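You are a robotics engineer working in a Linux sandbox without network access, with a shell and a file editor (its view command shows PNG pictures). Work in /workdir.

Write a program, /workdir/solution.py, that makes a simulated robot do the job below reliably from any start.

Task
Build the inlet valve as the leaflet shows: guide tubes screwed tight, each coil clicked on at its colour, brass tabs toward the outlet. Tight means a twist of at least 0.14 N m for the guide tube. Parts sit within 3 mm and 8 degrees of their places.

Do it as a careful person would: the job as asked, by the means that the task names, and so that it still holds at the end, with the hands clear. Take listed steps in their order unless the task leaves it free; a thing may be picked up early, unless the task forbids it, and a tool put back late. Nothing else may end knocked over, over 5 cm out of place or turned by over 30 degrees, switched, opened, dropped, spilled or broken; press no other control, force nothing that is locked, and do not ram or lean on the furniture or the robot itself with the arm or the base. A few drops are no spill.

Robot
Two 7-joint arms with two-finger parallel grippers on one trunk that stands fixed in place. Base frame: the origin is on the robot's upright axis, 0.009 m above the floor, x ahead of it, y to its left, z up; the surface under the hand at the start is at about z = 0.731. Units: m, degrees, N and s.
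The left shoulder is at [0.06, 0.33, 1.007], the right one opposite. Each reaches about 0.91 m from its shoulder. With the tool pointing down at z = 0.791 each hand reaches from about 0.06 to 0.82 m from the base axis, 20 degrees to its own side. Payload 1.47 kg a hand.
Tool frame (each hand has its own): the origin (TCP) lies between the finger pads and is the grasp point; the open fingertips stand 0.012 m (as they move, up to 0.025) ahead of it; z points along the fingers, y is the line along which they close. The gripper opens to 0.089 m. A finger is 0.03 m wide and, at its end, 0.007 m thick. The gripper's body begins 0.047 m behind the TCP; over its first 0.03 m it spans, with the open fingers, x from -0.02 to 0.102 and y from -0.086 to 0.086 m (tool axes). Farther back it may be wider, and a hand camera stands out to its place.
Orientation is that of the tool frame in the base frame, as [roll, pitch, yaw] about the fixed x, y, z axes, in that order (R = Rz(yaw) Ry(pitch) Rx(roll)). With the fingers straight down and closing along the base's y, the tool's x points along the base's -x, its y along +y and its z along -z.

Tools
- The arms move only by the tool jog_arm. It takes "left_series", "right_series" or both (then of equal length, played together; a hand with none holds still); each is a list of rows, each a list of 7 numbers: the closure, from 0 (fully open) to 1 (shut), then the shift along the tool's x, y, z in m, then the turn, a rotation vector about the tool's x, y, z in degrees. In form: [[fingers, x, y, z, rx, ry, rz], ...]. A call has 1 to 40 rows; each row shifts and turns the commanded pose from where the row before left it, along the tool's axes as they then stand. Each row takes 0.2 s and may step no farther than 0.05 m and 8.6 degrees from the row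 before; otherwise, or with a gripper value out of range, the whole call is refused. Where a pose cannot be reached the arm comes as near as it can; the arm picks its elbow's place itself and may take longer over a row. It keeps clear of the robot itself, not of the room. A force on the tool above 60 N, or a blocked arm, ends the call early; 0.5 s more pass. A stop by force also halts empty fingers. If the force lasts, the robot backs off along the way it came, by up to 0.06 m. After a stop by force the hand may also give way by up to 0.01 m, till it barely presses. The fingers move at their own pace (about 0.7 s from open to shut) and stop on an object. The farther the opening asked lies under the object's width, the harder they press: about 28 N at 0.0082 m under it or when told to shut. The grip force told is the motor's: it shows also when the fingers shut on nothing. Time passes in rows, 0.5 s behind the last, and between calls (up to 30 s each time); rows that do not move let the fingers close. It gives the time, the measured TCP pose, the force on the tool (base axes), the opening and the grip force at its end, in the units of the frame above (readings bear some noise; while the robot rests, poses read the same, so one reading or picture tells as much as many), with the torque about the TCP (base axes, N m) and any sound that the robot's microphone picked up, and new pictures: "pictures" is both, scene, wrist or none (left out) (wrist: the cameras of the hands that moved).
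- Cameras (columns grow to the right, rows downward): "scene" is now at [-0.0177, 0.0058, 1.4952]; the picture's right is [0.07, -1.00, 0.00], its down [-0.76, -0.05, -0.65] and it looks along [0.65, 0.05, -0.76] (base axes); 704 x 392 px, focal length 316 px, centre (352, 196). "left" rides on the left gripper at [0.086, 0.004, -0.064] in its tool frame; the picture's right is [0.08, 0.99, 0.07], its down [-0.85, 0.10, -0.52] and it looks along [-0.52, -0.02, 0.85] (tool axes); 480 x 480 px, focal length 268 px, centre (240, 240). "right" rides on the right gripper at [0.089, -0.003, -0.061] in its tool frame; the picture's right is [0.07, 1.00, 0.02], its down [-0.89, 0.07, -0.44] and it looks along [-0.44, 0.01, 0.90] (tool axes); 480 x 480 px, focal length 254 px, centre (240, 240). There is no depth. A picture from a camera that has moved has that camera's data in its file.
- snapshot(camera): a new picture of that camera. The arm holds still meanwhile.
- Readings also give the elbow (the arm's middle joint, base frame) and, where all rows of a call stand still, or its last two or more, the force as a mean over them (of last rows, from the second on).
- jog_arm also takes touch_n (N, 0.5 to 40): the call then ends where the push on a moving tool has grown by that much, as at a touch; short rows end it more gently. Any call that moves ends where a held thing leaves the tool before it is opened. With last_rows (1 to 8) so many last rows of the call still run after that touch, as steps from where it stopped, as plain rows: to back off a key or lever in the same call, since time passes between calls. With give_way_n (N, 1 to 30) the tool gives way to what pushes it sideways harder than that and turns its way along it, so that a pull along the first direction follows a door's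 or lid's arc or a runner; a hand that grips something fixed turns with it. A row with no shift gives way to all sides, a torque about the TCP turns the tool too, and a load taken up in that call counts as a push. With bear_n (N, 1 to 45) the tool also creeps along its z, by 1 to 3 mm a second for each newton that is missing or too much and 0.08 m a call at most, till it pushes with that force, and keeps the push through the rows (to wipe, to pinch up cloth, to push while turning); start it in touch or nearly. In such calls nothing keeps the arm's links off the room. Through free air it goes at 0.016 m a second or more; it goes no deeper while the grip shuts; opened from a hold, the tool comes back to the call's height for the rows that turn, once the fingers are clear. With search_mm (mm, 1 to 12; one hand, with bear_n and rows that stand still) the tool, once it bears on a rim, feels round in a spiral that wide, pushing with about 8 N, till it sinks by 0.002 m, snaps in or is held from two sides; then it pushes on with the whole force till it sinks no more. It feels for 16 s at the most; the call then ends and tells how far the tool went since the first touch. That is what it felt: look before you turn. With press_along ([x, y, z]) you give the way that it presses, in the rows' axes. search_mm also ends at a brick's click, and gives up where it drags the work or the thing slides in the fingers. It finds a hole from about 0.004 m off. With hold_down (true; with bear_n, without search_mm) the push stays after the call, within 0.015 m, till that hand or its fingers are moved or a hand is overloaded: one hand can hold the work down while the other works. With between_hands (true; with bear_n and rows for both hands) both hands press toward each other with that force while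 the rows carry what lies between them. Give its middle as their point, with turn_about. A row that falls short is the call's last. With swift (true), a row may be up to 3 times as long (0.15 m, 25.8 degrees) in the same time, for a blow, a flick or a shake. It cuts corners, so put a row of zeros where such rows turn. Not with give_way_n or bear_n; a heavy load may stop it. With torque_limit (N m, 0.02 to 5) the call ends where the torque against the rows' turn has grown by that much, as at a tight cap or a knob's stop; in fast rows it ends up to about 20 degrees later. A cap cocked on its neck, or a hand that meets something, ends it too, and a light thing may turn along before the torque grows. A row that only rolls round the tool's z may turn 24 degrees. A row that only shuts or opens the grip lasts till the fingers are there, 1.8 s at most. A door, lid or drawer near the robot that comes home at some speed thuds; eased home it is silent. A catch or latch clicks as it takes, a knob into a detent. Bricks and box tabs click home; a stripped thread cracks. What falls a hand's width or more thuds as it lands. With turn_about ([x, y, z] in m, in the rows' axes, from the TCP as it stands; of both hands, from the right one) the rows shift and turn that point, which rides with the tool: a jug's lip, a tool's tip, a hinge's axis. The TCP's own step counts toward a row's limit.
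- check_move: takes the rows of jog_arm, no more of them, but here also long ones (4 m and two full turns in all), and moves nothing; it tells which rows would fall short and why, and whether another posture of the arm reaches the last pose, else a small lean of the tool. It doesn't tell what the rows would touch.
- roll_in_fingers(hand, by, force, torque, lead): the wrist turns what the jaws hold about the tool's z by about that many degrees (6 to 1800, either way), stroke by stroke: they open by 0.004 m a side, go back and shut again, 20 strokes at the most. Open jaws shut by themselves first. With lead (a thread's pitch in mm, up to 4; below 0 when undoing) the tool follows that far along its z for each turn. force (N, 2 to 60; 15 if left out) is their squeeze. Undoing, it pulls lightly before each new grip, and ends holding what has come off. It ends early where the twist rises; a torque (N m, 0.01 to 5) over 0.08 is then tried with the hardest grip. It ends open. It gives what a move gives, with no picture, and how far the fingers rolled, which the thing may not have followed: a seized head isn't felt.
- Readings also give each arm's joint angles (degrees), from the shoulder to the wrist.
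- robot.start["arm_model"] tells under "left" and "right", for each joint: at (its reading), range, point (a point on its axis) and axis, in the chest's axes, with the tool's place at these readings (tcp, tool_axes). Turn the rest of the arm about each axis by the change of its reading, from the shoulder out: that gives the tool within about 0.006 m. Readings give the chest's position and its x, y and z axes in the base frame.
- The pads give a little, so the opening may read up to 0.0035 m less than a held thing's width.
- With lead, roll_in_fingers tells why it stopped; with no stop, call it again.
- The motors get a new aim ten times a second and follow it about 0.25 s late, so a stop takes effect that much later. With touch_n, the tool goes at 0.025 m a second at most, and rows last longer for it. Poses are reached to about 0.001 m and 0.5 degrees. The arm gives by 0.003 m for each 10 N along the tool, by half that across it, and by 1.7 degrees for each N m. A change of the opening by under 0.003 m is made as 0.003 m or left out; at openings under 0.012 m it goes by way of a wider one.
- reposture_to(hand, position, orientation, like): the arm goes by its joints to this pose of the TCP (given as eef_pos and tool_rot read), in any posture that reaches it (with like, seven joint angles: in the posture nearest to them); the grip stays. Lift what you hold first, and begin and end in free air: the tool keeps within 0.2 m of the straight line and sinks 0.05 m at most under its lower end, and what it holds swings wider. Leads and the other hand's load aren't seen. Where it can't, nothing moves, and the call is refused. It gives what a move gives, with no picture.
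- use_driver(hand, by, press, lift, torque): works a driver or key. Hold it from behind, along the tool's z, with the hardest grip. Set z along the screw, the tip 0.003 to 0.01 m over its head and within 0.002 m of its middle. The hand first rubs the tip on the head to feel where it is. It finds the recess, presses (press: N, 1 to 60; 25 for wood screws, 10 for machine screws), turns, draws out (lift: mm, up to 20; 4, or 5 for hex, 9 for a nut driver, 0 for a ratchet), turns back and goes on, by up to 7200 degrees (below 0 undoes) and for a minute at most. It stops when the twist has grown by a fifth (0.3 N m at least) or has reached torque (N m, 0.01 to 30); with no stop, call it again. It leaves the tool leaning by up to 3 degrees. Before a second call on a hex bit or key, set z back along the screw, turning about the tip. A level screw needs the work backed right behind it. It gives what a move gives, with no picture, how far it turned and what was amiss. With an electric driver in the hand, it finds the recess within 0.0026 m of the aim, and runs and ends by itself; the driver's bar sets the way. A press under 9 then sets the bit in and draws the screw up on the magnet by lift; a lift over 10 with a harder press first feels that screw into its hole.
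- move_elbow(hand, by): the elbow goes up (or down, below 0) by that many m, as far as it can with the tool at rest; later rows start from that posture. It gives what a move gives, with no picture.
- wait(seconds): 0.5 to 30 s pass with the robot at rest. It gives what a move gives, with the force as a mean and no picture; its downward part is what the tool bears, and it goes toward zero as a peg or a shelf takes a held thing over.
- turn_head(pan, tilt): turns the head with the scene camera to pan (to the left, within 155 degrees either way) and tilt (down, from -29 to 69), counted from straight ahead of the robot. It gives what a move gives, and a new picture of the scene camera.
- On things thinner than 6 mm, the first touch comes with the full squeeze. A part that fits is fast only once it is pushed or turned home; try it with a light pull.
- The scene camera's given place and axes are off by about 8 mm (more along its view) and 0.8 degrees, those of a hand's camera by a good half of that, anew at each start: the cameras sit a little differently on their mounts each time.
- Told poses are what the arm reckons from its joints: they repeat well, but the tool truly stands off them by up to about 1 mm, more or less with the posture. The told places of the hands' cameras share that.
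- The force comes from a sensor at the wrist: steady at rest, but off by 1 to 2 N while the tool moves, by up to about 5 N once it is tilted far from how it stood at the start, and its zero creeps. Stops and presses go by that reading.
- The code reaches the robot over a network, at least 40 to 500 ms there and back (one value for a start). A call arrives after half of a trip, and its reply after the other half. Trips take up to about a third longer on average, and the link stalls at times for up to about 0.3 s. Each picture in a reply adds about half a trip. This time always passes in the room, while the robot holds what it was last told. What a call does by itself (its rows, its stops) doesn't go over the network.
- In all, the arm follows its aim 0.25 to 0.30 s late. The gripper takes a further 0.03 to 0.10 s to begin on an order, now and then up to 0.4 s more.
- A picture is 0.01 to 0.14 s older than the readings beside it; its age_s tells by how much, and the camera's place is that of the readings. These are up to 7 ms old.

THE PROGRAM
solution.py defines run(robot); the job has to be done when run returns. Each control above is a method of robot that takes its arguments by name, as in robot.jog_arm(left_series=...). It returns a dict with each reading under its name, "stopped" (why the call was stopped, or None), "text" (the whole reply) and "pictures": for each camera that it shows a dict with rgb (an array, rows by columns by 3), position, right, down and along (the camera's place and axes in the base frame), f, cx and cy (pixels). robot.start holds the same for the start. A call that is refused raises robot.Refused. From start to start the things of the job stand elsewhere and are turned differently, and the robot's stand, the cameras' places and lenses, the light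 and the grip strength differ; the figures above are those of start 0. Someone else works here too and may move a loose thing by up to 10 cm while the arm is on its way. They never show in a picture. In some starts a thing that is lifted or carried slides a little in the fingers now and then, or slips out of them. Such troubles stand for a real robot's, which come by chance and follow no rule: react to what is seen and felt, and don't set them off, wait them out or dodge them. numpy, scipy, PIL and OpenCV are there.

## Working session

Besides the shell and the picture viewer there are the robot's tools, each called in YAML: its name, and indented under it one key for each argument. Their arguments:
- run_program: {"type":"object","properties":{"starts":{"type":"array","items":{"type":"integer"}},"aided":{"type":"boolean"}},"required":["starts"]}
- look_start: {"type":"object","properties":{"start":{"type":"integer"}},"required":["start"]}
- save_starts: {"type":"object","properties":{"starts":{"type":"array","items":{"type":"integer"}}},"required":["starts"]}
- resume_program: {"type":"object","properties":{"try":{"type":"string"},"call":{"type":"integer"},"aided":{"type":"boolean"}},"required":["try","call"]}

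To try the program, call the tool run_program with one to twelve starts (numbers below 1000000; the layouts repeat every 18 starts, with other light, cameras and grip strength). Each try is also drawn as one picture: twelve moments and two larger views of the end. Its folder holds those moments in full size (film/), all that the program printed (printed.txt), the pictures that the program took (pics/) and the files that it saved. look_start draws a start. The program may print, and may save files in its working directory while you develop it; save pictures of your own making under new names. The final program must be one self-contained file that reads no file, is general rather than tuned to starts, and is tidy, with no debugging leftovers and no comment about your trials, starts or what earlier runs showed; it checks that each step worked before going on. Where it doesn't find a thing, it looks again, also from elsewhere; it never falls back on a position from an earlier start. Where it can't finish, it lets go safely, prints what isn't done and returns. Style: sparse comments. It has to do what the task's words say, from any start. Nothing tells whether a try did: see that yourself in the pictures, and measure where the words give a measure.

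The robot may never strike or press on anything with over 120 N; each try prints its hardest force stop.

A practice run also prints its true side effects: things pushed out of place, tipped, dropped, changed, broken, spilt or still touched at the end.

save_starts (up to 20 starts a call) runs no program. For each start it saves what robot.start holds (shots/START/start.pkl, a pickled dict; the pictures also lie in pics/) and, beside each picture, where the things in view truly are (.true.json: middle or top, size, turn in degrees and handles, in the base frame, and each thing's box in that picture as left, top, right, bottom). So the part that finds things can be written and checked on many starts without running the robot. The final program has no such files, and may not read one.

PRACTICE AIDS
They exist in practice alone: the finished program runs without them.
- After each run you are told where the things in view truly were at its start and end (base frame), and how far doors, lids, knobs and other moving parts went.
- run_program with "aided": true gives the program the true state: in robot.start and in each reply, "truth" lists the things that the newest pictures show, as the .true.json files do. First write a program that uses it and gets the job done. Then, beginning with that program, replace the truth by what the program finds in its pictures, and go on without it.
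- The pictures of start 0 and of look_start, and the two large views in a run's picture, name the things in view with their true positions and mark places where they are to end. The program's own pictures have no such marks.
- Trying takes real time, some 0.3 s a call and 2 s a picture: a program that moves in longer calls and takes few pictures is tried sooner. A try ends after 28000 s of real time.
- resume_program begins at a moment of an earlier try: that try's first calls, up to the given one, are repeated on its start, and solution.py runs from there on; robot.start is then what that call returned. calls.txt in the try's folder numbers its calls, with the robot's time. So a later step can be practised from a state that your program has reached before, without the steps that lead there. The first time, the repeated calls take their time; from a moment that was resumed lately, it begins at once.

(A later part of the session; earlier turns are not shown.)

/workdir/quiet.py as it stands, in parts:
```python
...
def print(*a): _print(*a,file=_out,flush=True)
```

run_program:
  starts: [176,177,178,179,180,181,182,183,184,185]

```text
start 176: the program ran to its end; ended at 963 s after 252 calls; force stops 0; side effects: none; picture: runs/038_start176/film.png
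truly, at the start (base frame, m): inlet valve body middle [0.616, 0.019, 0.768], turned -115.0 degrees; diaphragm middle [0.673, 0.291, 0.759], turned 88.0 degrees; plunger middle [0.678, 0.22, 0.763], turned 111.0 degrees; filter screen middle [0.673, 0.195, 0.761], turned -67.0 degrees; diaphragm middle [0.642, -0.193, 0.759], turned 64.0 degrees; plunger middle [0.621, -0.288, 0.763], turned 43.0 degrees; filter screen middle [0.606, -0.316, 0.761], turned -116.0 degrees; guide tube middle [0.75, 0.273, 0.776], turned -15.0 degrees; red coil middle [0.711, -0.325, 0.764], turned 17.0 degrees; guide tube middle [0.718, -0.207, 0.776], turned -83.0 degrees; blue coil middle [0.749, 0.186, 0.764], turned -149.0 degrees; beige parts tray middle [0.673, -0.264, 0.752], turned -89.0 degrees
truly, at the end (base frame, m): inlet valve body middle [0.616, 0.018, 0.768], turned -115.0 degrees; filter screen middle [0.569, -0.001, 0.781], turned -115.0 degrees; filter screen middle [0.602, 0.067, 0.781], turned -115.0 degrees; guide tube middle [0.652, 0.043, 0.812], turned 136.0 degrees; red coil middle [0.658, 0.04, 0.821], turned -115.0 degrees; guide tube middle [0.62, -0.024, 0.812], turned 112.0 degrees; blue coil middle [0.626, -0.027, 0.821], turned -115.0 degrees; beige parts tray middle [0.673, -0.264, 0.752], turned -89.0 degrees; white parts tray middle [0.704, 0.235, 0.752], turned -87.0 degrees

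start 177: the program ran to its end; ended at 1251 s after 281 calls; force stops 0; side effects: none; picture: runs/038_start177/film.png
truly, at the start (base frame, m): inlet valve body middle [0.661, 0.141, 0.77], turned -49.0 degrees; diaphragm middle [0.598, 0.456, 0.759], turned -13.0 degrees; plunger middle [0.601, 0.42, 0.764], turned 42.0 degrees; diaphragm middle [0.589, -0.133, 0.759], turned 31.0 degrees; plunger middle [0.654, -0.18, 0.764], turned 58.0 degrees; guide tube middle [0.682, 0.511, 0.779], turned -178.0 degrees; red coil middle [0.737, -0.183, 0.765], turned 164.0 degrees; guide tube middle [0.695, -0.073, 0.779], turned 173.0 degrees; blue coil middle [0.724, 0.4, 0.765], turned 102.0 degrees
truly, at the end (base frame, m): inlet valve body middle [0.661, 0.141, 0.77], turned -49.0 degrees; diaphragm middle [0.598, 0.456, 0.759], turned -13.0 degrees; diaphragm middle [0.589, -0.133, 0.759], turned 31.0 degrees; plunger middle [0.654, -0.18, 0.764], turned 58.0 degrees; filter screen middle [0.683, -0.225, 0.762], turned -78.0 degrees; guide tube middle [0.682, 0.511, 0.779], turned -178.0 degrees; red coil middle [0.737, -0.183, 0.765], turned 164.0 degrees; guide tube middle [0.695, -0.073, 0.779], turned 173.0 degrees; blue coil middle [0.724, 0.4, 0.765], turned 102.0 degrees; white parts tray middle [0.658, 0.444, 0.753], turned -58.0 degrees; beige parts tray middle [0.678, -0.168, 0.753], turned -60.0 degrees
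Giving up: the valve is not where it seemed to be.
Not done: the whole valve.

start 178: the program ran to its end; ended at 946 s after 267 calls; force stops 0; side effects: none; picture: runs/038_start178/film.png
truly, at the start (base frame, m): inlet valve body middle [0.67, 0.185, 0.771], turned -52.0 degrees; diaphragm middle [0.592, 0.438, 0.761], turned 75.0 degrees; plunger middle [0.595, 0.394, 0.765], turned 56.0 degrees; filter screen middle [0.611, 0.354, 0.763], turned -116.0 degrees; diaphragm middle [0.666, 0.014, 0.761], turned -155.0 degrees; plunger middle [0.691, -0.052, 0.765], turned 71.0 degrees; filter screen middle [0.666, -0.132, 0.763], turned 69.0 degrees; guide tube middle [0.645, 0.48, 0.779], turned -3.0 degrees; red coil middle [0.76, -0.097, 0.766], turned 99.0 degrees; guide tube middle [0.756, -0.036, 0.779], turned -48.0 degrees; blue coil middle [0.69, 0.42, 0.766], turned 143.0 degrees
truly, at the end (base frame, m): inlet valve body middle [0.669, 0.185, 0.771], turned -53.0 degrees; filter screen middle [0.664, 0.131, 0.784], turned 127.0 degrees; filter screen middle [0.617, 0.194, 0.784], turned -52.0 degrees; guide tube middle [0.663, 0.229, 0.817], turned 10.0 degrees; red coil middle [0.669, 0.234, 0.826], turned -53.0 degrees; guide tube middle [0.711, 0.167, 0.817], turned 10.0 degrees; blue coil middle [0.717, 0.171, 0.826], turned -53.0 degrees; white parts tray middle [0.648, 0.43, 0.754], turned -58.0 degrees; beige parts tray middle [0.722, -0.069, 0.754], turned -89.0 degrees

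start 179: the program ran to its end; ended at 847 s after 260 calls; force stops 0; side effects: none; picture: runs/038_start179/film.png
truly, at the start (base frame, m): inlet valve body middle [0.57, 0.037, 0.761], turned -38.0 degrees; diaphragm middle [0.554, 0.363, 0.751], turned -43.0 degrees; plunger middle [0.575, 0.273, 0.756], turned -96.0 degrees; filter screen middle [0.575, 0.243, 0.754], turned 163.0 degrees; diaphragm middle [0.593, -0.215, 0.751], turned 66.0 degrees; plunger middle [0.548, -0.263, 0.756], turned -147.0 degrees; filter screen middle [0.533, -0.309, 0.754], turned -136.0 degrees; guide tube middle [0.635, 0.333, 0.77], turned 108.0 degrees; red coil middle [0.64, 0.24, 0.757], turned 173.0 degrees; guide tube middle [0.644, -0.229, 0.77], turned -78.0 degrees; blue coil middle [0.614, -0.338, 0.757], turned -5.0 degrees; white parts tray middle [0.607, 0.292, 0.744], turned -84.0 degrees; beige parts tray middle [0.606, -0.264, 0.744], turned -116.0 degrees
truly, at the end (base frame, m): inlet valve body middle [0.57, 0.038, 0.761], turned -38.0 degrees; filter screen middle [0.579, -0.018, 0.776], turned 142.0 degrees; filter screen middle [0.515, 0.033, 0.776], turned 142.0 degrees; guide tube middle [0.552, 0.081, 0.809], turned -82.0 degrees; red coil middle [0.557, 0.087, 0.819], turned -38.0 degrees; guide tube middle [0.616, 0.03, 0.809], turned 142.0 degrees; blue coil middle [0.621, 0.037, 0.819], turned -38.0 degrees; white parts tray middle [0.607, 0.292, 0.744], turned -84.0 degrees; beige parts tray middle [0.606, -0.264, 0.744], turned -116.0 degrees

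start 180: the program ran to its end; ended at 968 s after 275 calls; force stops 0; side effects: none; picture: runs/038_start180/film.png
truly, at the start (base frame, m): inlet valve body middle [0.606, 0.064, 0.755], turned -100.0 degrees; diaphragm middle [0.627, 0.433, 0.745], turned -179.0 degrees; plunger middle [0.582, 0.373, 0.749], turned 21.0 degrees; filter screen middle [0.615, 0.307, 0.747], turned 84.0 degrees; diaphragm middle [0.592, -0.145, 0.745], turned -34.0 degrees; plunger middle [0.563, -0.2, 0.749], turned 34.0 degrees; filter screen middle [0.577, -0.257, 0.747], turned 93.0 degrees; guide tube middle [0.69, 0.415, 0.764], turned -147.0 degrees; red coil middle [0.69, -0.238, 0.75], turned -148.0 degrees; guide tube middle [0.642, -0.132, 0.764], turned 168.0 degrees; blue coil middle [0.707, 0.323, 0.75], turned 119.0 degrees; white parts tray middle [0.648, 0.382, 0.738], turned -90.0 degrees; beige parts tray middle [0.637, -0.182, 0.738], turned -79.0 degrees
truly, at the end (base frame, m): inlet valve body middle [0.605, 0.064, 0.755], turned -100.0 degrees; filter screen middle [0.562, 0.03, 0.769], turned -101.0 degrees; filter screen middle [0.576, 0.11, 0.769], turned 80.0 degrees; guide tube middle [0.635, 0.1, 0.802], turned 173.0 degrees; red coil middle [0.643, 0.098, 0.812], turned -100.0 degrees; guide tube middle [0.621, 0.02, 0.802], turned -173.0 degrees; blue coil middle [0.628, 0.019, 0.812], turned -100.0 degrees; white parts tray middle [0.648, 0.382, 0.738], turned -90.0 degrees; beige parts tray middle [0.637, -0.182, 0.738], turned -79.0 degrees

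start 181: the program ran to its end; ended at 969 s after 277 calls; force stops 0; side effects: none; picture: runs/038_start181/film.png
truly, at the start (base frame, m): inlet valve body middle [0.642, -0.012, 0.761], turned -35.0 degrees; diaphragm middle [0.535, 0.324, 0.751], turned -53.0 degrees; plunger middle [0.561, 0.227, 0.755], turned -106.0 degrees; filter screen middle [0.562, 0.178, 0.753], turned 147.0 degrees; diaphragm middle [0.597, -0.253, 0.751], turned -115.0 degrees; plunger middle [0.627, -0.306, 0.755], turned 171.0 degrees; filter screen middle [0.607, -0.377, 0.753], turned 1.0 degrees; guide tube middle [0.648, 0.286, 0.77], turned -101.0 degrees; red coil middle [0.703, -0.355, 0.756], turned 102.0 degrees; guide tube middle [0.682, -0.265, 0.77], turned -130.0 degrees; blue coil middle [0.627, 0.194, 0.756], turned 121.0 degrees; white parts tray middle [0.59, 0.246, 0.744], turned -86.0 degrees; beige parts tray middle [0.658, -0.306, 0.744], turned -84.0 degrees
truly, at the end (base frame, m): inlet valve body middle [0.642, -0.013, 0.761], turned -35.0 degrees; filter screen middle [0.588, -0.02, 0.775], turned 145.0 degrees; guide tube middle [0.622, 0.029, 0.808], turned 7.0 degrees; red coil middle [0.626, 0.035, 0.817], turned -35.0 degrees; guide tube middle [0.687, -0.017, 0.808], turned 42.0 degrees; blue coil middle [0.692, -0.011, 0.817], turned -35.0 degrees; white parts tray middle [0.59, 0.246, 0.744], turned -86.0 degrees; beige parts tray middle [0.658, -0.306, 0.744], turned -84.0 degrees

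start 182: the program ran to its end; ended at 810 s after 240 calls; force stops 0; side effects: none; picture: runs/038_start182/film.png
truly, at the start (base frame, m): inlet valve body middle [0.611, -0.004, 0.762], turned -75.0 degrees; diaphragm middle [0.527, 0.355, 0.753], turned 122.0 degrees; plunger middle [0.525, 0.284, 0.757], turned 107.0 degrees; filter screen middle [0.51, 0.247, 0.755], turned -26.0 degrees; diaphragm middle [0.539, -0.204, 0.753], turned 64.0 degrees; plunger middle [0.531, -0.264, 0.757], turned -15.0 degrees; filter screen middle [0.541, -0.304, 0.755], turned -47.0 degrees; guide tube middle [0.623, 0.331, 0.77], turned 33.0 degrees; red coil middle [0.626, -0.283, 0.758], turned -146.0 degrees; guide tube middle [0.597, -0.211, 0.77], turned -78.0 degrees; blue coil middle [0.61, 0.241, 0.758], turned -12.0 degrees; beige parts tray middle [0.576, -0.249, 0.747], turned -96.0 degrees; white parts tray middle [0.582, 0.297, 0.747], turned -94.0 degrees
truly, at the end (base frame, m): inlet valve body middle [0.612, -0.004, 0.762], turned -75.0 degrees; filter screen middle [0.589, -0.048, 0.775], turned -75.0 degrees; filter screen middle [0.57, 0.022, 0.775], turned 105.0 degrees; guide tube middle [0.641, -0.033, 0.804], turned -65.0 degrees; red coil middle [0.629, 0.038, 0.813], turned -75.0 degrees; guide tube middle [0.622, 0.036, 0.804], turned -135.0 degrees; blue coil middle [0.647, -0.032, 0.813], turned -75.0 degrees; white parts tray middle [0.582, 0.297, 0.747], turned -94.0 degrees; beige parts tray middle [0.576, -0.249, 0.747], turned -96.0 degrees

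start 183: the program ran to its end; ended at 1024 s after 309 calls; force stops 0; side effects: none; picture: runs/038_start183/film.png
truly, at the start (base frame, m): inlet valve body middle [0.682, -0.101, 0.764], turned -96.0 degrees; diaphragm middle [0.668, 0.244, 0.754], turned 121.0 degrees; plunger middle [0.638, 0.202, 0.759], turned -70.0 degrees; filter screen middle [0.658, 0.127, 0.757], turned 153.0 degrees; diaphragm middle [0.623, -0.329, 0.754], turned -64.0 degrees; plunger middle [0.646, -0.419, 0.759], turned 28.0 degrees; filter screen middle [0.666, -0.461, 0.757], turned 172.0 degrees; guide tube middle [0.73, 0.253, 0.773], turned 79.0 degrees; red coil middle [0.737, -0.398, 0.76], turned -51.0 degrees; guide tube middle [0.667, -0.288, 0.773], turned 56.0 degrees; blue coil middle [0.746, 0.171, 0.76], turned -157.0 degrees; beige parts tray middle [0.678, -0.368, 0.748], turned -49.0 degrees; white parts tray middle [0.704, 0.202, 0.748], turned -97.0 degrees
truly, at the end (base frame, m): inlet valve body middle [0.683, -0.099, 0.764], turned -97.0 degrees; guide tube middle [0.71, -0.063, 0.81], turned 85.0 degrees; red coil middle [0.717, -0.064, 0.819], turned -97.0 degrees; guide tube middle [0.7, -0.14, 0.81], turned 135.0 degrees; blue coil middle [0.708, -0.141, 0.819], turned -97.0 degrees; beige parts tray middle [0.678, -0.368, 0.748], turned -49.0 degrees; white parts tray middle [0.704, 0.202, 0.748], turned -97.0 degrees

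start 184: the program ran to its end; ended at 979 s after 290 calls; force stops 0; side effects: none; picture: runs/038_start184/film.png
truly, at the start (base frame, m): inlet valve body middle [0.687, -0.02, 0.758], turned -105.0 degrees; diaphragm middle [0.696, 0.389, 0.748], turned 101.0 degrees; filter screen middle [0.648, 0.239, 0.75], turned 136.0 degrees; diaphragm middle [0.663, -0.244, 0.748], turned 160.0 degrees; filter screen middle [0.665, -0.357, 0.75], turned -157.0 degrees; guide tube middle [0.78, 0.343, 0.767], turned 138.0 degrees; red coil middle [0.728, -0.349, 0.753], turned -43.0 degrees; guide tube middle [0.749, -0.256, 0.767], turned -140.0 degrees; blue coil middle [0.717, 0.252, 0.753], turned 55.0 degrees
truly, at the end (base frame, m): inlet valve body middle [0.687, -0.02, 0.758], turned -105.0 degrees; guide tube middle [0.72, 0.013, 0.805], turned 157.0 degrees; red coil middle [0.727, 0.011, 0.814], turned -106.0 degrees; guide tube middle [0.699, -0.065, 0.805], turned -61.0 degrees; blue coil middle [0.706, -0.067, 0.814], turned -105.0 degrees; beige parts tray middle [0.7, -0.317, 0.741], turned -91.0 degrees; white parts tray middle [0.721, 0.299, 0.741], turned -113.0 degrees

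start 185: the program ran to its end; ended at 992 s after 297 calls; force stops 0; side effects: none; picture: runs/038_start185/film.png
truly, at the start (base frame, m): inlet valve body middle [0.636, 0.025, 0.758], turned -107.0 degrees; diaphragm middle [0.603, 0.295, 0.748], turned 166.0 degrees; plunger middle [0.581, 0.272, 0.752], turned -164.0 degrees; filter screen middle [0.578, 0.21, 0.75], turned -25.0 degrees; diaphragm middle [0.587, -0.186, 0.748], turned -33.0 degrees; plunger middle [0.58, -0.234, 0.752], turned -50.0 degrees; filter screen middle [0.604, -0.299, 0.75], turned 91.0 degrees; guide tube middle [0.677, 0.283, 0.767], turned 118.0 degrees; red coil middle [0.675, 0.195, 0.753], turned 62.0 degrees; guide tube middle [0.663, -0.173, 0.767], turned -121.0 degrees; blue coil middle [0.658, -0.299, 0.753], turned 29.0 degrees; beige parts tray middle [0.63, -0.25, 0.741], turned -86.0 degrees; white parts tray middle [0.64, 0.255, 0.741], turned -87.0 degrees
truly, at the end (base frame, m): inlet valve body middle [0.636, 0.025, 0.758], turned -107.0 degrees; filter screen middle [0.589, -0.002, 0.772], turned -107.0 degrees; filter screen middle [0.612, 0.075, 0.772], turned 73.0 degrees; guide tube middle [0.669, 0.057, 0.804], turned -96.0 degrees; red coil middle [0.676, 0.055, 0.814], turned -107.0 degrees; guide tube middle [0.646, -0.02, 0.804], turned 54.0 degrees; blue coil middle [0.653, -0.022, 0.814], turned -106.0 degrees; beige parts tray middle [0.63, -0.25, 0.741], turned -86.0 degrees; white parts tray middle [0.64, 0.255, 0.741], turned -87.0 degrees
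```

```bash
cd /workdir; ls runs/038_start177/pics | grep png | head -40 | tr '\n' ' '; head -30 runs/038_start177/calls.txt | tr '\n' ';'; rm -f pics/a.png; python3 -c "
from PIL import Image
import glob
fs=sorted(glob.glob('runs/038_start177/pics/*.png'))
sc=[f for f in fs if 'scene' in f]; wr=[f for f in fs if 'scene' not in f and '000_' not in f][:8]
print(sc[:2],wr)
W=Image.new('RGB',(480*4,480*2+392))
for i,f in enumerate(wr): W.paste(Image.open(f),(480*(i%4),480*(i//4)))
for i,f in enumerate(sc[:2]): W.paste(Image.open(f),(704*i,960))
W.save('pics/a.png')
"
```

```text
000_left.png 000_right.png 000_scene.png 007_scene.png 008_scene.png 009_scene.png 010_scene.png 011_left.png 012_left.png 014_left.png 016_left.png 019_left.png 024_right.png 025_right.png 027_right.png 035_scene.png 036_scene.png 037_scene.png 038_scene.png 039_left.png 040_left.png 042_left.png 044_left.png 047_left.png 052_right.png 053_right.png 055_right.png 060_scene.png 061_scene.png 062_scene.png 063_scene.png 064_left.png 065_left.png 067_left.png 068_left.png 071_left.png 075_right.png 076_right.png 077_right.png 083_scene.png 1 2.4 s reposture_to;2 7.1 s jog_arm;3 9.7 s reposture_to;4 14.3 s jog_arm;5 15.7 s turn_head;6 15.9 s snapshot;7 22.9 s turn_head;8 23.1 s snapshot;9 27.4 s jog_arm;10 33.8 s jog_arm;11 42.6 s jog_arm;12 49.3 s jog_arm;13 52.8 s move_elbow;14 56.4 s jog_arm;15 60.1 s move_elbow;16 66.6 s jog_arm;17 70.8 s jog_arm;18 77.8 s jog_arm;19 86.5 s jog_arm;20 90.1 s jog_arm;21 92.2 s jog_arm;22 93.4 s move_elbow;23 97.8 s jog_arm;24 99.0 s turn_head;25 99.2 s snapshot;26 106.8 s turn_head;27 107.0 s snapshot;28 111.8 s jog_arm;29 118.2 s jog_arm;30 127.1 s jog_arm;['runs/038_start177/pics/000_scene.png', 'runs/038_start177/pics/007_scene.png'] ['runs/038_start177/pics/011_left.png',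 'runs/038_start177/pics/012_left.png', 'runs/038_start177/pics/014_left.png', 'runs/038_start177/pics/016_left.png', 'runs/038_start177/pics/019_left.png', 'runs/038_start177/pics/024_right.png', 'runs/038_start177/pics/025_right.png', 'runs/038_start177/pics/027_right.png']
```

View /workdir/pics/a.png

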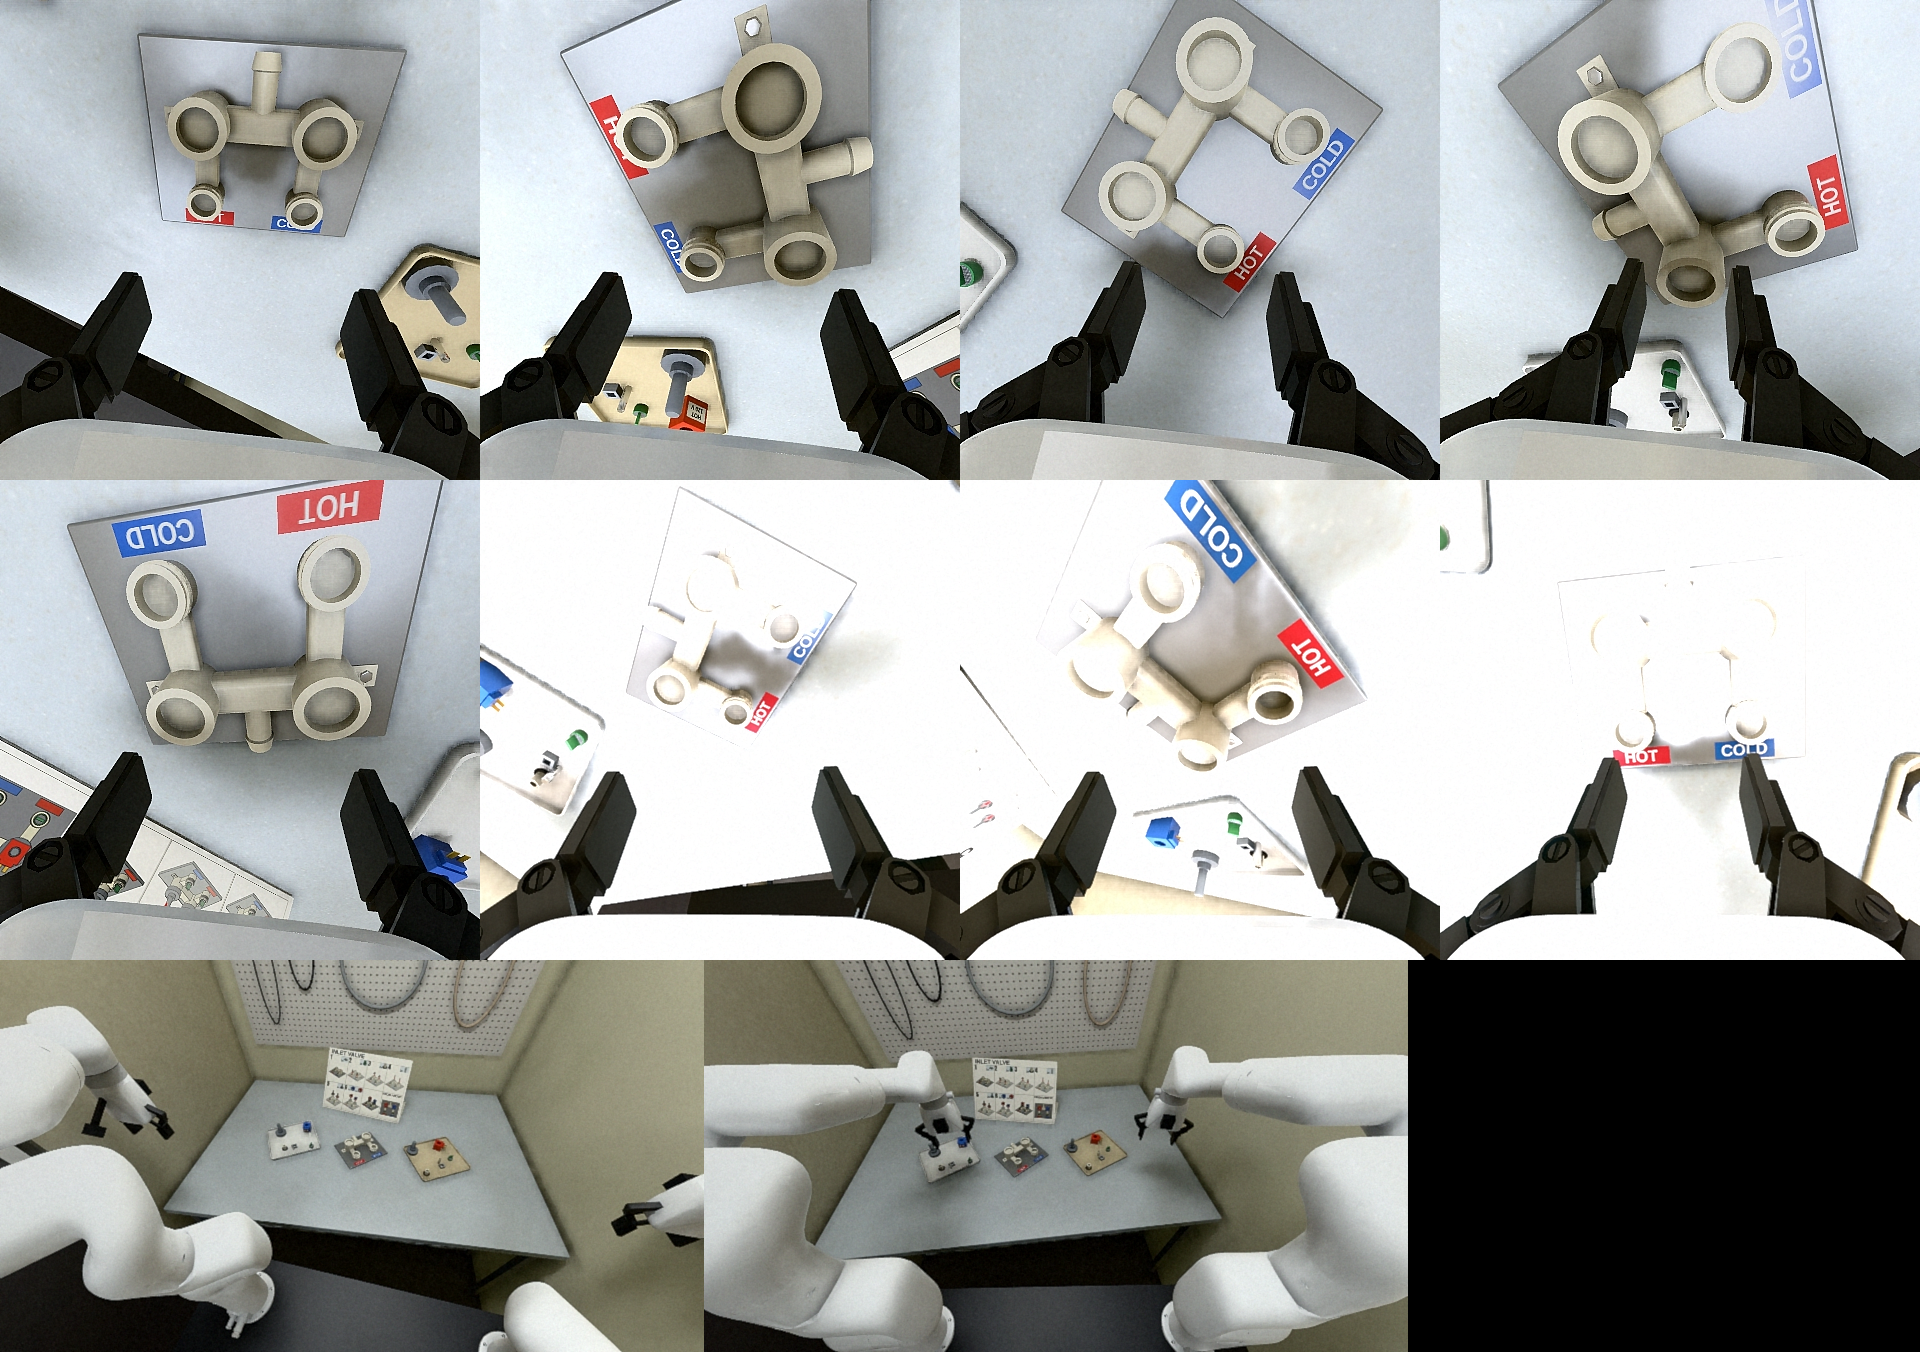

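```bash
cd /workdir && cat src/c_see.py; cat dev.py | cut -c1-200
```

```text
# ---- Pictures ----

ON_FLOOR = (5, 5, 0, 0, 0, 10, 0)
SURE, LIKELY = 0.35, 0.24


def sample(image, pixels, method=cv2.INTER_LINEAR):
    if not pixels.size:
        return np.zeros(pixels.shape[:2] + image.shape[2:], image.dtype)
    if len(pixels) > 30000:
        return np.concatenate([sample(image, half, method) for half in np.array_split(pixels, 2)])
    return cv2.remap(image, np.clip(pixels - 0.5, -9, 9999).astype(np.float32), None, method)


class View:
    def __init__(self, picture, error=np.zeros(6), hand=None):
        self.rgb = picture['rgb']
        self.told = (np.array(picture['position']), np.array([picture[k] for k in ('right', 'down', 'along')]).T)
        self.focal, self.centre = picture['f'], np.array([picture['cx'], picture['cy']])
        self.correct(error)
        self.hand = hand
        self.free = self.clear_of([hand] if hand else [])
        smooth = cv2.GaussianBlur(self.rgb.astype(np.float32), (0, 0), 0.6)
        self.dx, self.dy = (cv2.Sobel(smooth, -1, *order) / 8 for order in ((1, 0), (0, 1)))
        xx, yy, xy = (self.dx ** 2).sum(2), (self.dy ** 2).sum(2), (self.dx * self.dy).sum(2)
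        self.grain = max(float(np.sqrt(np.percentile(xx + yy, 40))), 0.5)
        self.slopes = np.dstack([xx - yy, 2 * xy]) * (self.free / (xx + yy + (3 * self.grain) ** 2))[..., None]

    def correct(self, error):
        """error: how the camera sits off its told place, in mm and degrees along its own axes."""
        eye, axes = self.told
        self.eye, self.axes = eye + axes @ error[:3] * MM, axes @ turn(error[3:6])

    def project(self, points):
        local = (points - self.eye) @ self.axes
        return self.centre + self.focal * local[..., :2] / np.maximum(local[..., 2:], 1e-3)

    def clear_of(self, things):
        mask = np.ones(self.rgb.shape[:2], np.uint8)
        for thing in things:
            for corners in map(thing.world, thing.shape.hulls):
                if ((corners - self.eye) @ self.axes[:, 2] > 0.01).all():
                    cv2.fillConvexPoly(mask, cv2.convexHull(self.project(corners).astype(np.int32)), 0)
        return cv2.erode(mask, np.ones((3, 3))).astype(np.float32)

    @cached_property
    def colours(self):
        rgb = cv2.GaussianBlur(self.rgb.astype(np.float32), (0, 0), 0.8) + 8
        light = np.percentile(rgb[::4, ::4], 65, axis=(0, 1))
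        r, g, b = np.moveaxis(rgb / np.sqrt(light * light.mean()), 2, 0)
        return {'red': r > 1.5 * np.maximum(g, b), 'blue': (b > 1.35 * r) & (b > 1.1 * g),
                'green': (g > 1.15 * r) & (g > 1.1 * b), 'black': r + g + b < 1.35,
                'grey': (r + g + b < 2.7) & (r < 1.5 * b) & (b < 1.5 * r), '': r > 0}

    def tint(self, colour):
        return self.colours[colour].astype(np.float32)

    def shows(self, points, others=()):
        pixels = self.project(points)
        seen = (np.abs(pixels - self.centre) < self.centre - 4).all(1) & (sample(self.free, pixels[None])[0] > 0.9)
        for other in others:
            seen &= ~other.hides(points, self.eye)
        return seen

    def outline(self, thing, others=(), most=1000):
        """The thing's unhidden edge points in its own frame, with their normals in the picture."""
        eye = thing.local(self.eye)
        edges = thing.shape.edges_from(eye)
        edges = edges[np.argsort(np.arange(len(edges)) * 0.618 % 1)[:most]]
        edges = edges[~thing.shape.hides(edges[:, :3], eye)]
        if others is not None:
            edges = edges[self.shows(thing.world(edges[:, :3]), others)]
        points = edges[:, :3]
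        way = self.project(thing.world(points + 0.1 * edges[:, 3:])) - self.project(thing.world(points))
        return points, way[:, ::-1] * (1, -1) / (norm(way, axis=1, keepdims=True) + 1e-12)

    def match(self, thing, others, reach):
        """For each outline point the likeliest edge along its normal, and how far to trust it."""
        points, normals = self.outline(thing, others)
        pixels, steps = self.project(thing.world(points)), np.arange(-reach - 1, reach + 1.01, 0.5)
        path = pixels[:, None] + normals[:, None] * steps[:, None]
        dx, dy = sample(self.dx, path, cv2.INTER_CUBIC), sample(self.dy, path, cv2.INTER_CUBIC)
        nx, ny = normals[:, :1, None], normals[:, 1:, None]
        across, along = norm(dx * nx + dy * ny, axis=2), norm(dx * ny - dy * nx, axis=2)
        before, middle, after = across[:, :-2], across[:, 1:-1], across[:, 2:]
        trust = middle ** 2 / (middle ** 2 + 9 * along[:, 1:-1] ** 2 + (3 * self.grain) ** 2)
        trust *= (middle >= before) & (middle > after)
        best = np.arange(len(path)), (trust * middle ** 0.3 * np.exp(-(steps[1:-1] / reach) ** 2)).argmax(1)
        bend = np.minimum(before[best] + after[best] - 2 * middle[best], -1e-6)
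        offset = steps[1:-1][best[1]] + np.clip(0.25 * (before[best] - after[best]) / bend, -0.5, 0.5)
        return points, normals, pixels + normals * offset[:, None], trust[best]

    def misfit(self, thing, match):
        points, normals, found, _ = match
        return ((self.project(thing.world(points)) - found) * normals).sum(1)

    def hits(self, thing, others):
        """The thing's outline points, and how clearly the picture has an edge at each."""
        match = self.match(thing, others, 1.5)
        return thing.world(match[0]), match[3] * np.exp(-self.misfit(thing, match) ** 2 / 1.5)


def solve(scene, x, spread, matches, slack):
    """One robust Gauss-Newton step; scene(x) yields a view, a thing and what may hide it."""
    def misfit(values):
        return np.concatenate([view.misfit(thing, match) for (view, thing, _), match in zip(scene(values), matches)])

    free = np.flatnonzero(spread)
    prior, trust = np.array(spread, float)[free] ** -2, np.concatenate([match[3] for match in matches])
    start, step = misfit(x), np.zeros(len(x))
    slope = np.stack([(misfit(x + 0.02 * unit) - start) / 0.02 for unit in np.eye(len(x))[free]], 1)
    for _ in range(8):
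        weight = 3 * trust / (1 + ((start + slope @ step[free]) / slack) ** 2) ** 2
        step[free] = -np.linalg.solve(slope.T * weight @ slope + np.diag(prior),
                                      slope.T @ (weight * start) + prior * x[free])
    return x + step


def adjust(scene, x, spread, reaches):
    for reach in reaches:
        matches = [view.match(thing, others, reach) for view, thing, others in scene(x)]
        x = solve(scene, x, spread, matches, reach / 2)
    return x


def fit(thing, views, others=(), spread=ON_FLOOR, reaches=(3, 2, 1.5), axes=np.eye(3)):
    def scene(x):
        return [(view, thing.moved(x, axes), others) for view in views]

    return thing.moved(adjust(scene, np.zeros(7), spread, reaches), axes)


def support(thing, views, others=()):
    """How well the pictures bear the thing out, from 0 to 1."""
    hits, tints = [np.zeros(10)], [np.ones(1)]
    for view in views:
        hits.append(view.hits(thing, others)[1])
        if thing.colour:
            spots = thing.world(thing.shape.spots)
            tints += list(sample(view.tint(thing.colour), view.project(spots[None, view.shows(spots, others)])))
    return np.concatenate(hits).mean() * min(1, 0.3 + 1.2 * np.concatenate(tints).mean())


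def seen_through(thing, views, others):
    """How clearly the edges show that the thing ought to hide."""
    hidden = [np.zeros(1)]
    for view, other in product(views, others):
        points, hits = view.hits(other, [third for third in others if third is not other])
        hidden.append(hits[thing.hides(points, view.eye, skin=1)])
    return np.concatenate(hidden).mean()


def present(thing, views, others):
    return support(thing, views, others) > max(SURE * thing.shape.contrast, seen_through(thing, views, others))


def guesses(stances, views, places, others):
    """The best place in each tile for each stance, by how the picture's edges run along the outline."""
    model = stances[0]
    masks = [view.clear_of(others) * view.free for view in views]
    slopes = [view.slopes * mask[..., None] for view, mask in zip(views, masks)]
    tints = [view.tint(model.colour) * mask for view, mask in zip(views, masks)]
    nearby = [sample(cv2.dilate(tint, np.ones((25, 25))), view.project(places[:, None] + model.middle))
              for view, tint in zip(views, tints)]
    places = places[np.mean(nearby, (0, 2)) > 0.3]
    tile_width = np.clip(2 * model.shape.radius * MM, 0.045, 0.14)
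    cells = np.floor((places - places.min(0, initial=9))[:, :2] / tile_width) @ (1, 999)
    for cell in np.unique(cells):
        tile = places[cells == cell]
        for stance in stances:
            left = tile
            if model.colour:
                spots = left[:, None] + stance.world(model.shape.spots)
                left = left[np.mean([sample(t, v.project(spots)) for v, t in zip(views, tints)], (0, 2)) > 0.3]
                if not len(left):
                    continue
            outlines = [view.outline(stance.shifted(left.mean(0)), None, 120) for view in views]
            for count, keep in ((max(24 // len(views), 10), len(left) // 12 + 8), (120, 1)):
                score = 0
                for view, slope, (points, normals) in zip(views, slopes, outlines):
                    nx, ny = normals[:count].T
                    seen = sample(slope, view.project(left[:, None] + stance.world(points[:count])))
                    score += (seen[..., 0] @ (nx * nx - ny * ny) + seen[..., 1] @ (2 * nx * ny)) / max(len(nx), 1)
                left = left[np.argsort(-score)[:keep]]
            yield score.max(), stance.shifted(left[0])


def tumbles(coil):
    """The coil with its faces swapped in every way that keeps the tabs out of the floor."""
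    for rotation in Rotation.create_group('O').as_matrix():
        tumbled = replace(coil, axes=coil.axes @ rotation)
        if tumbled.axes[2, 1] > -0.5:
            yield tumbled.shifted(coil.middle - tumbled.middle)


def find(stances, views, places, others=(), spread=ON_FLOOR):
    """The best fit and its support. A stance is the thing as it would stand on the origin."""
    def merit(thing):
        score = support(thing, views, others)
        if thing.shape is COIL:
            return 0.7 * score + 0.3 * support(replace(thing, shape=COIL_TABS), views, others)
        return score

    ranked = sorted(guesses(stances, views, places, others), key=lambda guess: -guess[0])
    fits = [fit(thing, views, others, spread, (4, 3, 2, 1.5)) for _, thing in ranked[:5]]
    if fits and fits[0].shape is COIL:  # nearly a cube: only the tabs tell its faces apart
        fits.append(fit(max(tumbles(max(fits, key=merit)), key=merit), views, others, spread))
    return max([(None, 0), *((thing, merit(thing)) for thing in fits)], key=lambda pair: pair[1])


def headings(thing, step):
    return [replace(thing, pos=turn(UP * yaw) @ thing.pos, axes=turn(UP * yaw) @ thing.axes)
            for yaw in np.arange(0, 360 if thing.fallen else thing.shape.period or 1, step)]


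def find_askew(near, rise, views, others=()):
    """The thing leaning on something, close to where and how it was expected, and raised by so many mm."""
    leans = [np.zeros(3), *(turn(UP * yaw) @ (tilt, 0, 0) for tilt in (12, 25) for yaw in range(0, 360, 36))]
    stances = [turned.resting(turn(lean)) for turned in headings(near, 15) for lean in leans]
    below = near.pos - near.resting().pos
    places = np.vstack([disc(below + UP * z * MM, 0.01, 0.0013) for z in np.arange(*rise, 1.5)])
    return find(stances, views, places, others, (3, 3, 3, 8, 8, 8, 0))
import sys,pickle,glob,os,json,time
for f in sorted(glob.glob('/workdir/src/*.py')): exec(compile(open(f).read(),f,'exec'))
from util import montage, load, crop
def overlay(v,things,others=(),zoom=3,centre=None,r=None,gam=0.8,text=''):
    im=(255*(v.rgb/255.)**gam).astype(np.uint8)
    if centre is None: o=np.zeros(2); size=(im.shape[1]*zoom,im.shape[0]*zoom)
    else: o=v.project(np.array(centre))-r; size=(2*r*zoom,2*r*zoom)
    M=np.array([[zoom,0,zoom*(0.5-o[0])-0.5],[0,zoom,zoom*(0.5-o[1])-0.5]])
    im=cv2.warpAffine(im,M,(int(size[0]),int(size[1])),flags=cv2.INTER_CUBIC)
    for t in things:
        P,n=v.outline(t,[x for x in others if x is not t])
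        for u in (v.project(t.world(P))-o)*zoom:
            cv2.circle(im,(int(u[0]*16-8),int(u[1]*16-8)),10,(255,0,255),-1,cv2.LINE_AA,4)
    if v.hand: im=im[::-1,::-1].copy()
    cv2.putText(im,text,(3,14),0,0.45,(255,255,0),1,cv2.LINE_AA)
    return im
np.set_printoptions(precision=2,suppress=True,linewidth=200)
SHAPES={s.name:s for s in (VALVE,TRAY,LEAFLET,*STEPS)}
class Run:
    def __init__(s,n,st='*'):
        s.dir=glob.glob(f'/workdir/runs/{int(n):03d}_start{st}')[0] if not isinstance(n,str) else n; L=pickle.load(open(s.dir+'/log.pkl','rb')); s.calls,s.events=L['calls'],L['events']; s.extra=L
        s.files={}
        for cam in ('scene','left','right'):
            F=sorted(glob.glob(s.dir+f'/pics/*_{cam}.png'),key=lambda f:int(os.path.basename(f).split('_')[0]))
            I=[i for i,(n,k,r) in enumerate(s.calls) if not isinstance(r,str) and cam in (r.get('pictures') or {})]
            for i,f in zip(I[::-1],F[::-1]): s.files[i,cam]=f
    def pic(s,i):
        cam=list(s.calls[i][2]['pictures'])[0]
        return cam,dict(s.calls[i][2]['pictures'][cam],rgb=cv2.imread(s.files[i,cam])[:,:,::-1].copy())
    def reading(s,i):
        while 'left_eef_pos' not in s.calls[i][2]: i-=1
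        return s.calls[i][2]
    def cal(s):
        if 'cal' in s.extra: return s.extra['cal']
        l=[l for l in open(s.dir+'/out.txt') if l.startswith('CAL')][0]
        a=[np.array(x.split(']')[0].split(),float) for x in l.split('[')[1:4]]
        return dict(left=(a[0],a[2]*MM),right=(a[1],-a[2]*MM))
    def view(s,i):
        cam,p=s.pic(i)
        if cam=='scene': return View(p)
        e,o=s.cal()[cam]; r=s.reading(i)
        hand=Thing(fingers(r[cam+'_grip_width']),r[cam+'_eef_pos']+o,Rotation.from_euler('xyz',r[cam+'_tool_rot'],degrees=True).as_matrix())
        v=View(dict(p,position=p['position']+o),e,hand); v.call=i; v.cam=cam; return v
    def ev(s,i): return [(k,w,unpack(t),q) for k,w,t,q,V in s.events if any(v[0]==i for v in V)]
def unpack(t): return t and Thing(SHAPES[t[0]],*t[1:])
```

```bash
cd /workdir; cat > v20.py <<'E'
import glob,cv2,numpy as np,os
seen={}
for d in sorted(glob.glob('runs/*_start*')):
    st=int(d.split('start')[1].split('_')[0]) if d.split('start')[1].split('_')[0].isdigit() else None
    if st is None: continue
    for cam in ('left','right'):
        F=sorted(glob.glob(d+f'/pics/*_{cam}.png'))
        if len(F)<6: continue
        ims=[cv2.imread(f)[:260] for f in F[1:5]]
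        s0=cv2.imread(F[0])
        seen[st,cam]=(np.mean([(i.min(2)>=245).mean() for i in ims]),np.mean([np.median(i) for i in ims]),s0.mean(),np.median(s0),d)
print(len(seen))
L=sorted(seen.items(),key=lambda kv:-kv[1][1])
for k,v in L[:22]+L[-5:]: print(k,k[0]%18,np.round(v[:4],2),v[4])
F=sorted(glob.glob('runs/038_start177/pics/*_right.png'))
print([round((cv2.imread(f)[:260].min(2)>=245).mean(),2) for f in F])
E
python3 v20.py | cut -c1-600; rm -f pics/a.png; python3 -c "
from PIL import Image
W=Image.new('RGB',(960,480))
for i,c in enumerate(('left','right')): W.paste(Image.open(f'runs/038_start177/pics/000_{c}.png'),(480*i,0))
W.save('pics/a.png')"; cat runs/038_start177/pics/024_right.json | tr -d '\n ' | cut -c1-500
```

```text
152
(177, 'right') 15 [  0.81 254.5  192.93 252.  ] runs/038_start177
(140, 'left') 14 [  0.32 237.25 153.82 145.  ] runs/024_start140
(130, 'right') 4 [  0.23 228.5  173.87 192.  ] runs/024_start130
(167, 'right') 5 [  0.28 225.75 182.48 201.  ] runs/032_start167
(148, 'left') 4 [1.1000e-01 2.2375e+02 1.2632e+02 1.3500e+02] runs/027_start148
(165, 'right') 3 [1.4000e-01 2.2275e+02 1.6081e+02 1.8200e+02] runs/034_start165
(126, 'right') 0 [9.0000e-02 2.2100e+02 1.7993e+02 1.9000e+02] runs/030_start126
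(165, 'left') 3 [1.7000e-01 2.2000e+02 1.3221e+02 1.2100e+02] runs/034_start165
(134, 'right') 8 [2.0000e-01 2.1775e+02 2.0230e+02 2.2900e+02] runs/029_start134
(115, 'left') 7 [1.4000e-01 2.1125e+02 1.7686e+02 1.9300e+02] runs/030_start115
(141, 'right') 15 [4.0000e-02 2.0950e+02 1.7079e+02 1.8600e+02] runs/035_start141
(129, 'right') 3 [9.0000e-02 2.0900e+02 1.5251e+02 1.9100e+02] runs/029_start129
(141, 'left') 15 [  0.  208.5 167.4 195. ] runs/035_start141
(140, 'right') 14 [  0.  205.5 150.4 170. ] runs/024_start140
(136, 'right') 10 [1.0000e-02 2.0475e+02 1.5271e+02 1.6500e+02] runs/026_start136
(173, 'right') 11 [7.0000e-02 2.0475e+02 1.6108e+02 1.7400e+02] runs/032_start173
(136, 'left') 10 [6.0000e-02 2.0425e+02 1.4851e+02 1.7000e+02] runs/026_start136
(23, 'right') 5 [1.4000e-01 2.0350e+02 1.5137e+02 1.7400e+02] runs/017_start23
(129, 'left') 3 [4.0000e-02 2.0200e+02 1.4799e+02 1.5900e+02] runs/029_start129
(125, 'right') 17 [7.0000e-02 2.0175e+02 1.5795e+02 1.7000e+02] runs/019_start125
(177, 'left') 15 [  0.   201.   138.05 149.  ] runs/038_start177
(112, 'right') 4 [6.0000e-02 1.9950e+02 1.7031e+02 1.9100e+02] runs/030_start112
(185, 'right') 5 [  0.  141.  122.8 132. ] runs/038_start185
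(117, 'right') 9 [  0.   137.   133.88 140.  ] runs/019_start117
(116, 'left') 8 [  0.   136.75 118.04 124.  ] runs/019_start116
(143, 'right') 17 [  0.   134.5  118.28 125.  ] runs/027_start143
(170, 'left') 8 [  0.   132.   117.06 124.  ] runs/032_start170
[np.float64(0.3), np.float64(0.84), np.float64(0.58), np.float64(0.97), np.float64(0.86), np.float64(0.58), np.float64(0.97), np.float64(0.89), np.float64(0.54), np.float64(0.97), np.float64(0.9), np.float64(0.6), np.float64(0.97), np.float64(0.87), np.float64(0.6), np.float64(0.96), np.float64(0.87), np.float64(0.49), np.float64(0.96), np.float64(0.88), np.float64(0.58), np.float64(0.97), np.float64(0.9), np.float64(0.58), np.float64(0.97), np.float64(0.88), np.float64(0.63), np.float64(0.97), np.float64(0.89), np.float64(0.55), np.float64(0.97), np.float64(0.9), np.float64(0.53), np.float64(
{"position":[0.6899,0.094,0.9699],"right":[-0.4161,-0.8957,-0.1566],"down":[-0.8258,0.3001,0.4776],"along":[-0.3808,0.3281,-0.8646],"f":246.8,"cx":240.0,"cy":240.0,"age_s":0.029}
```

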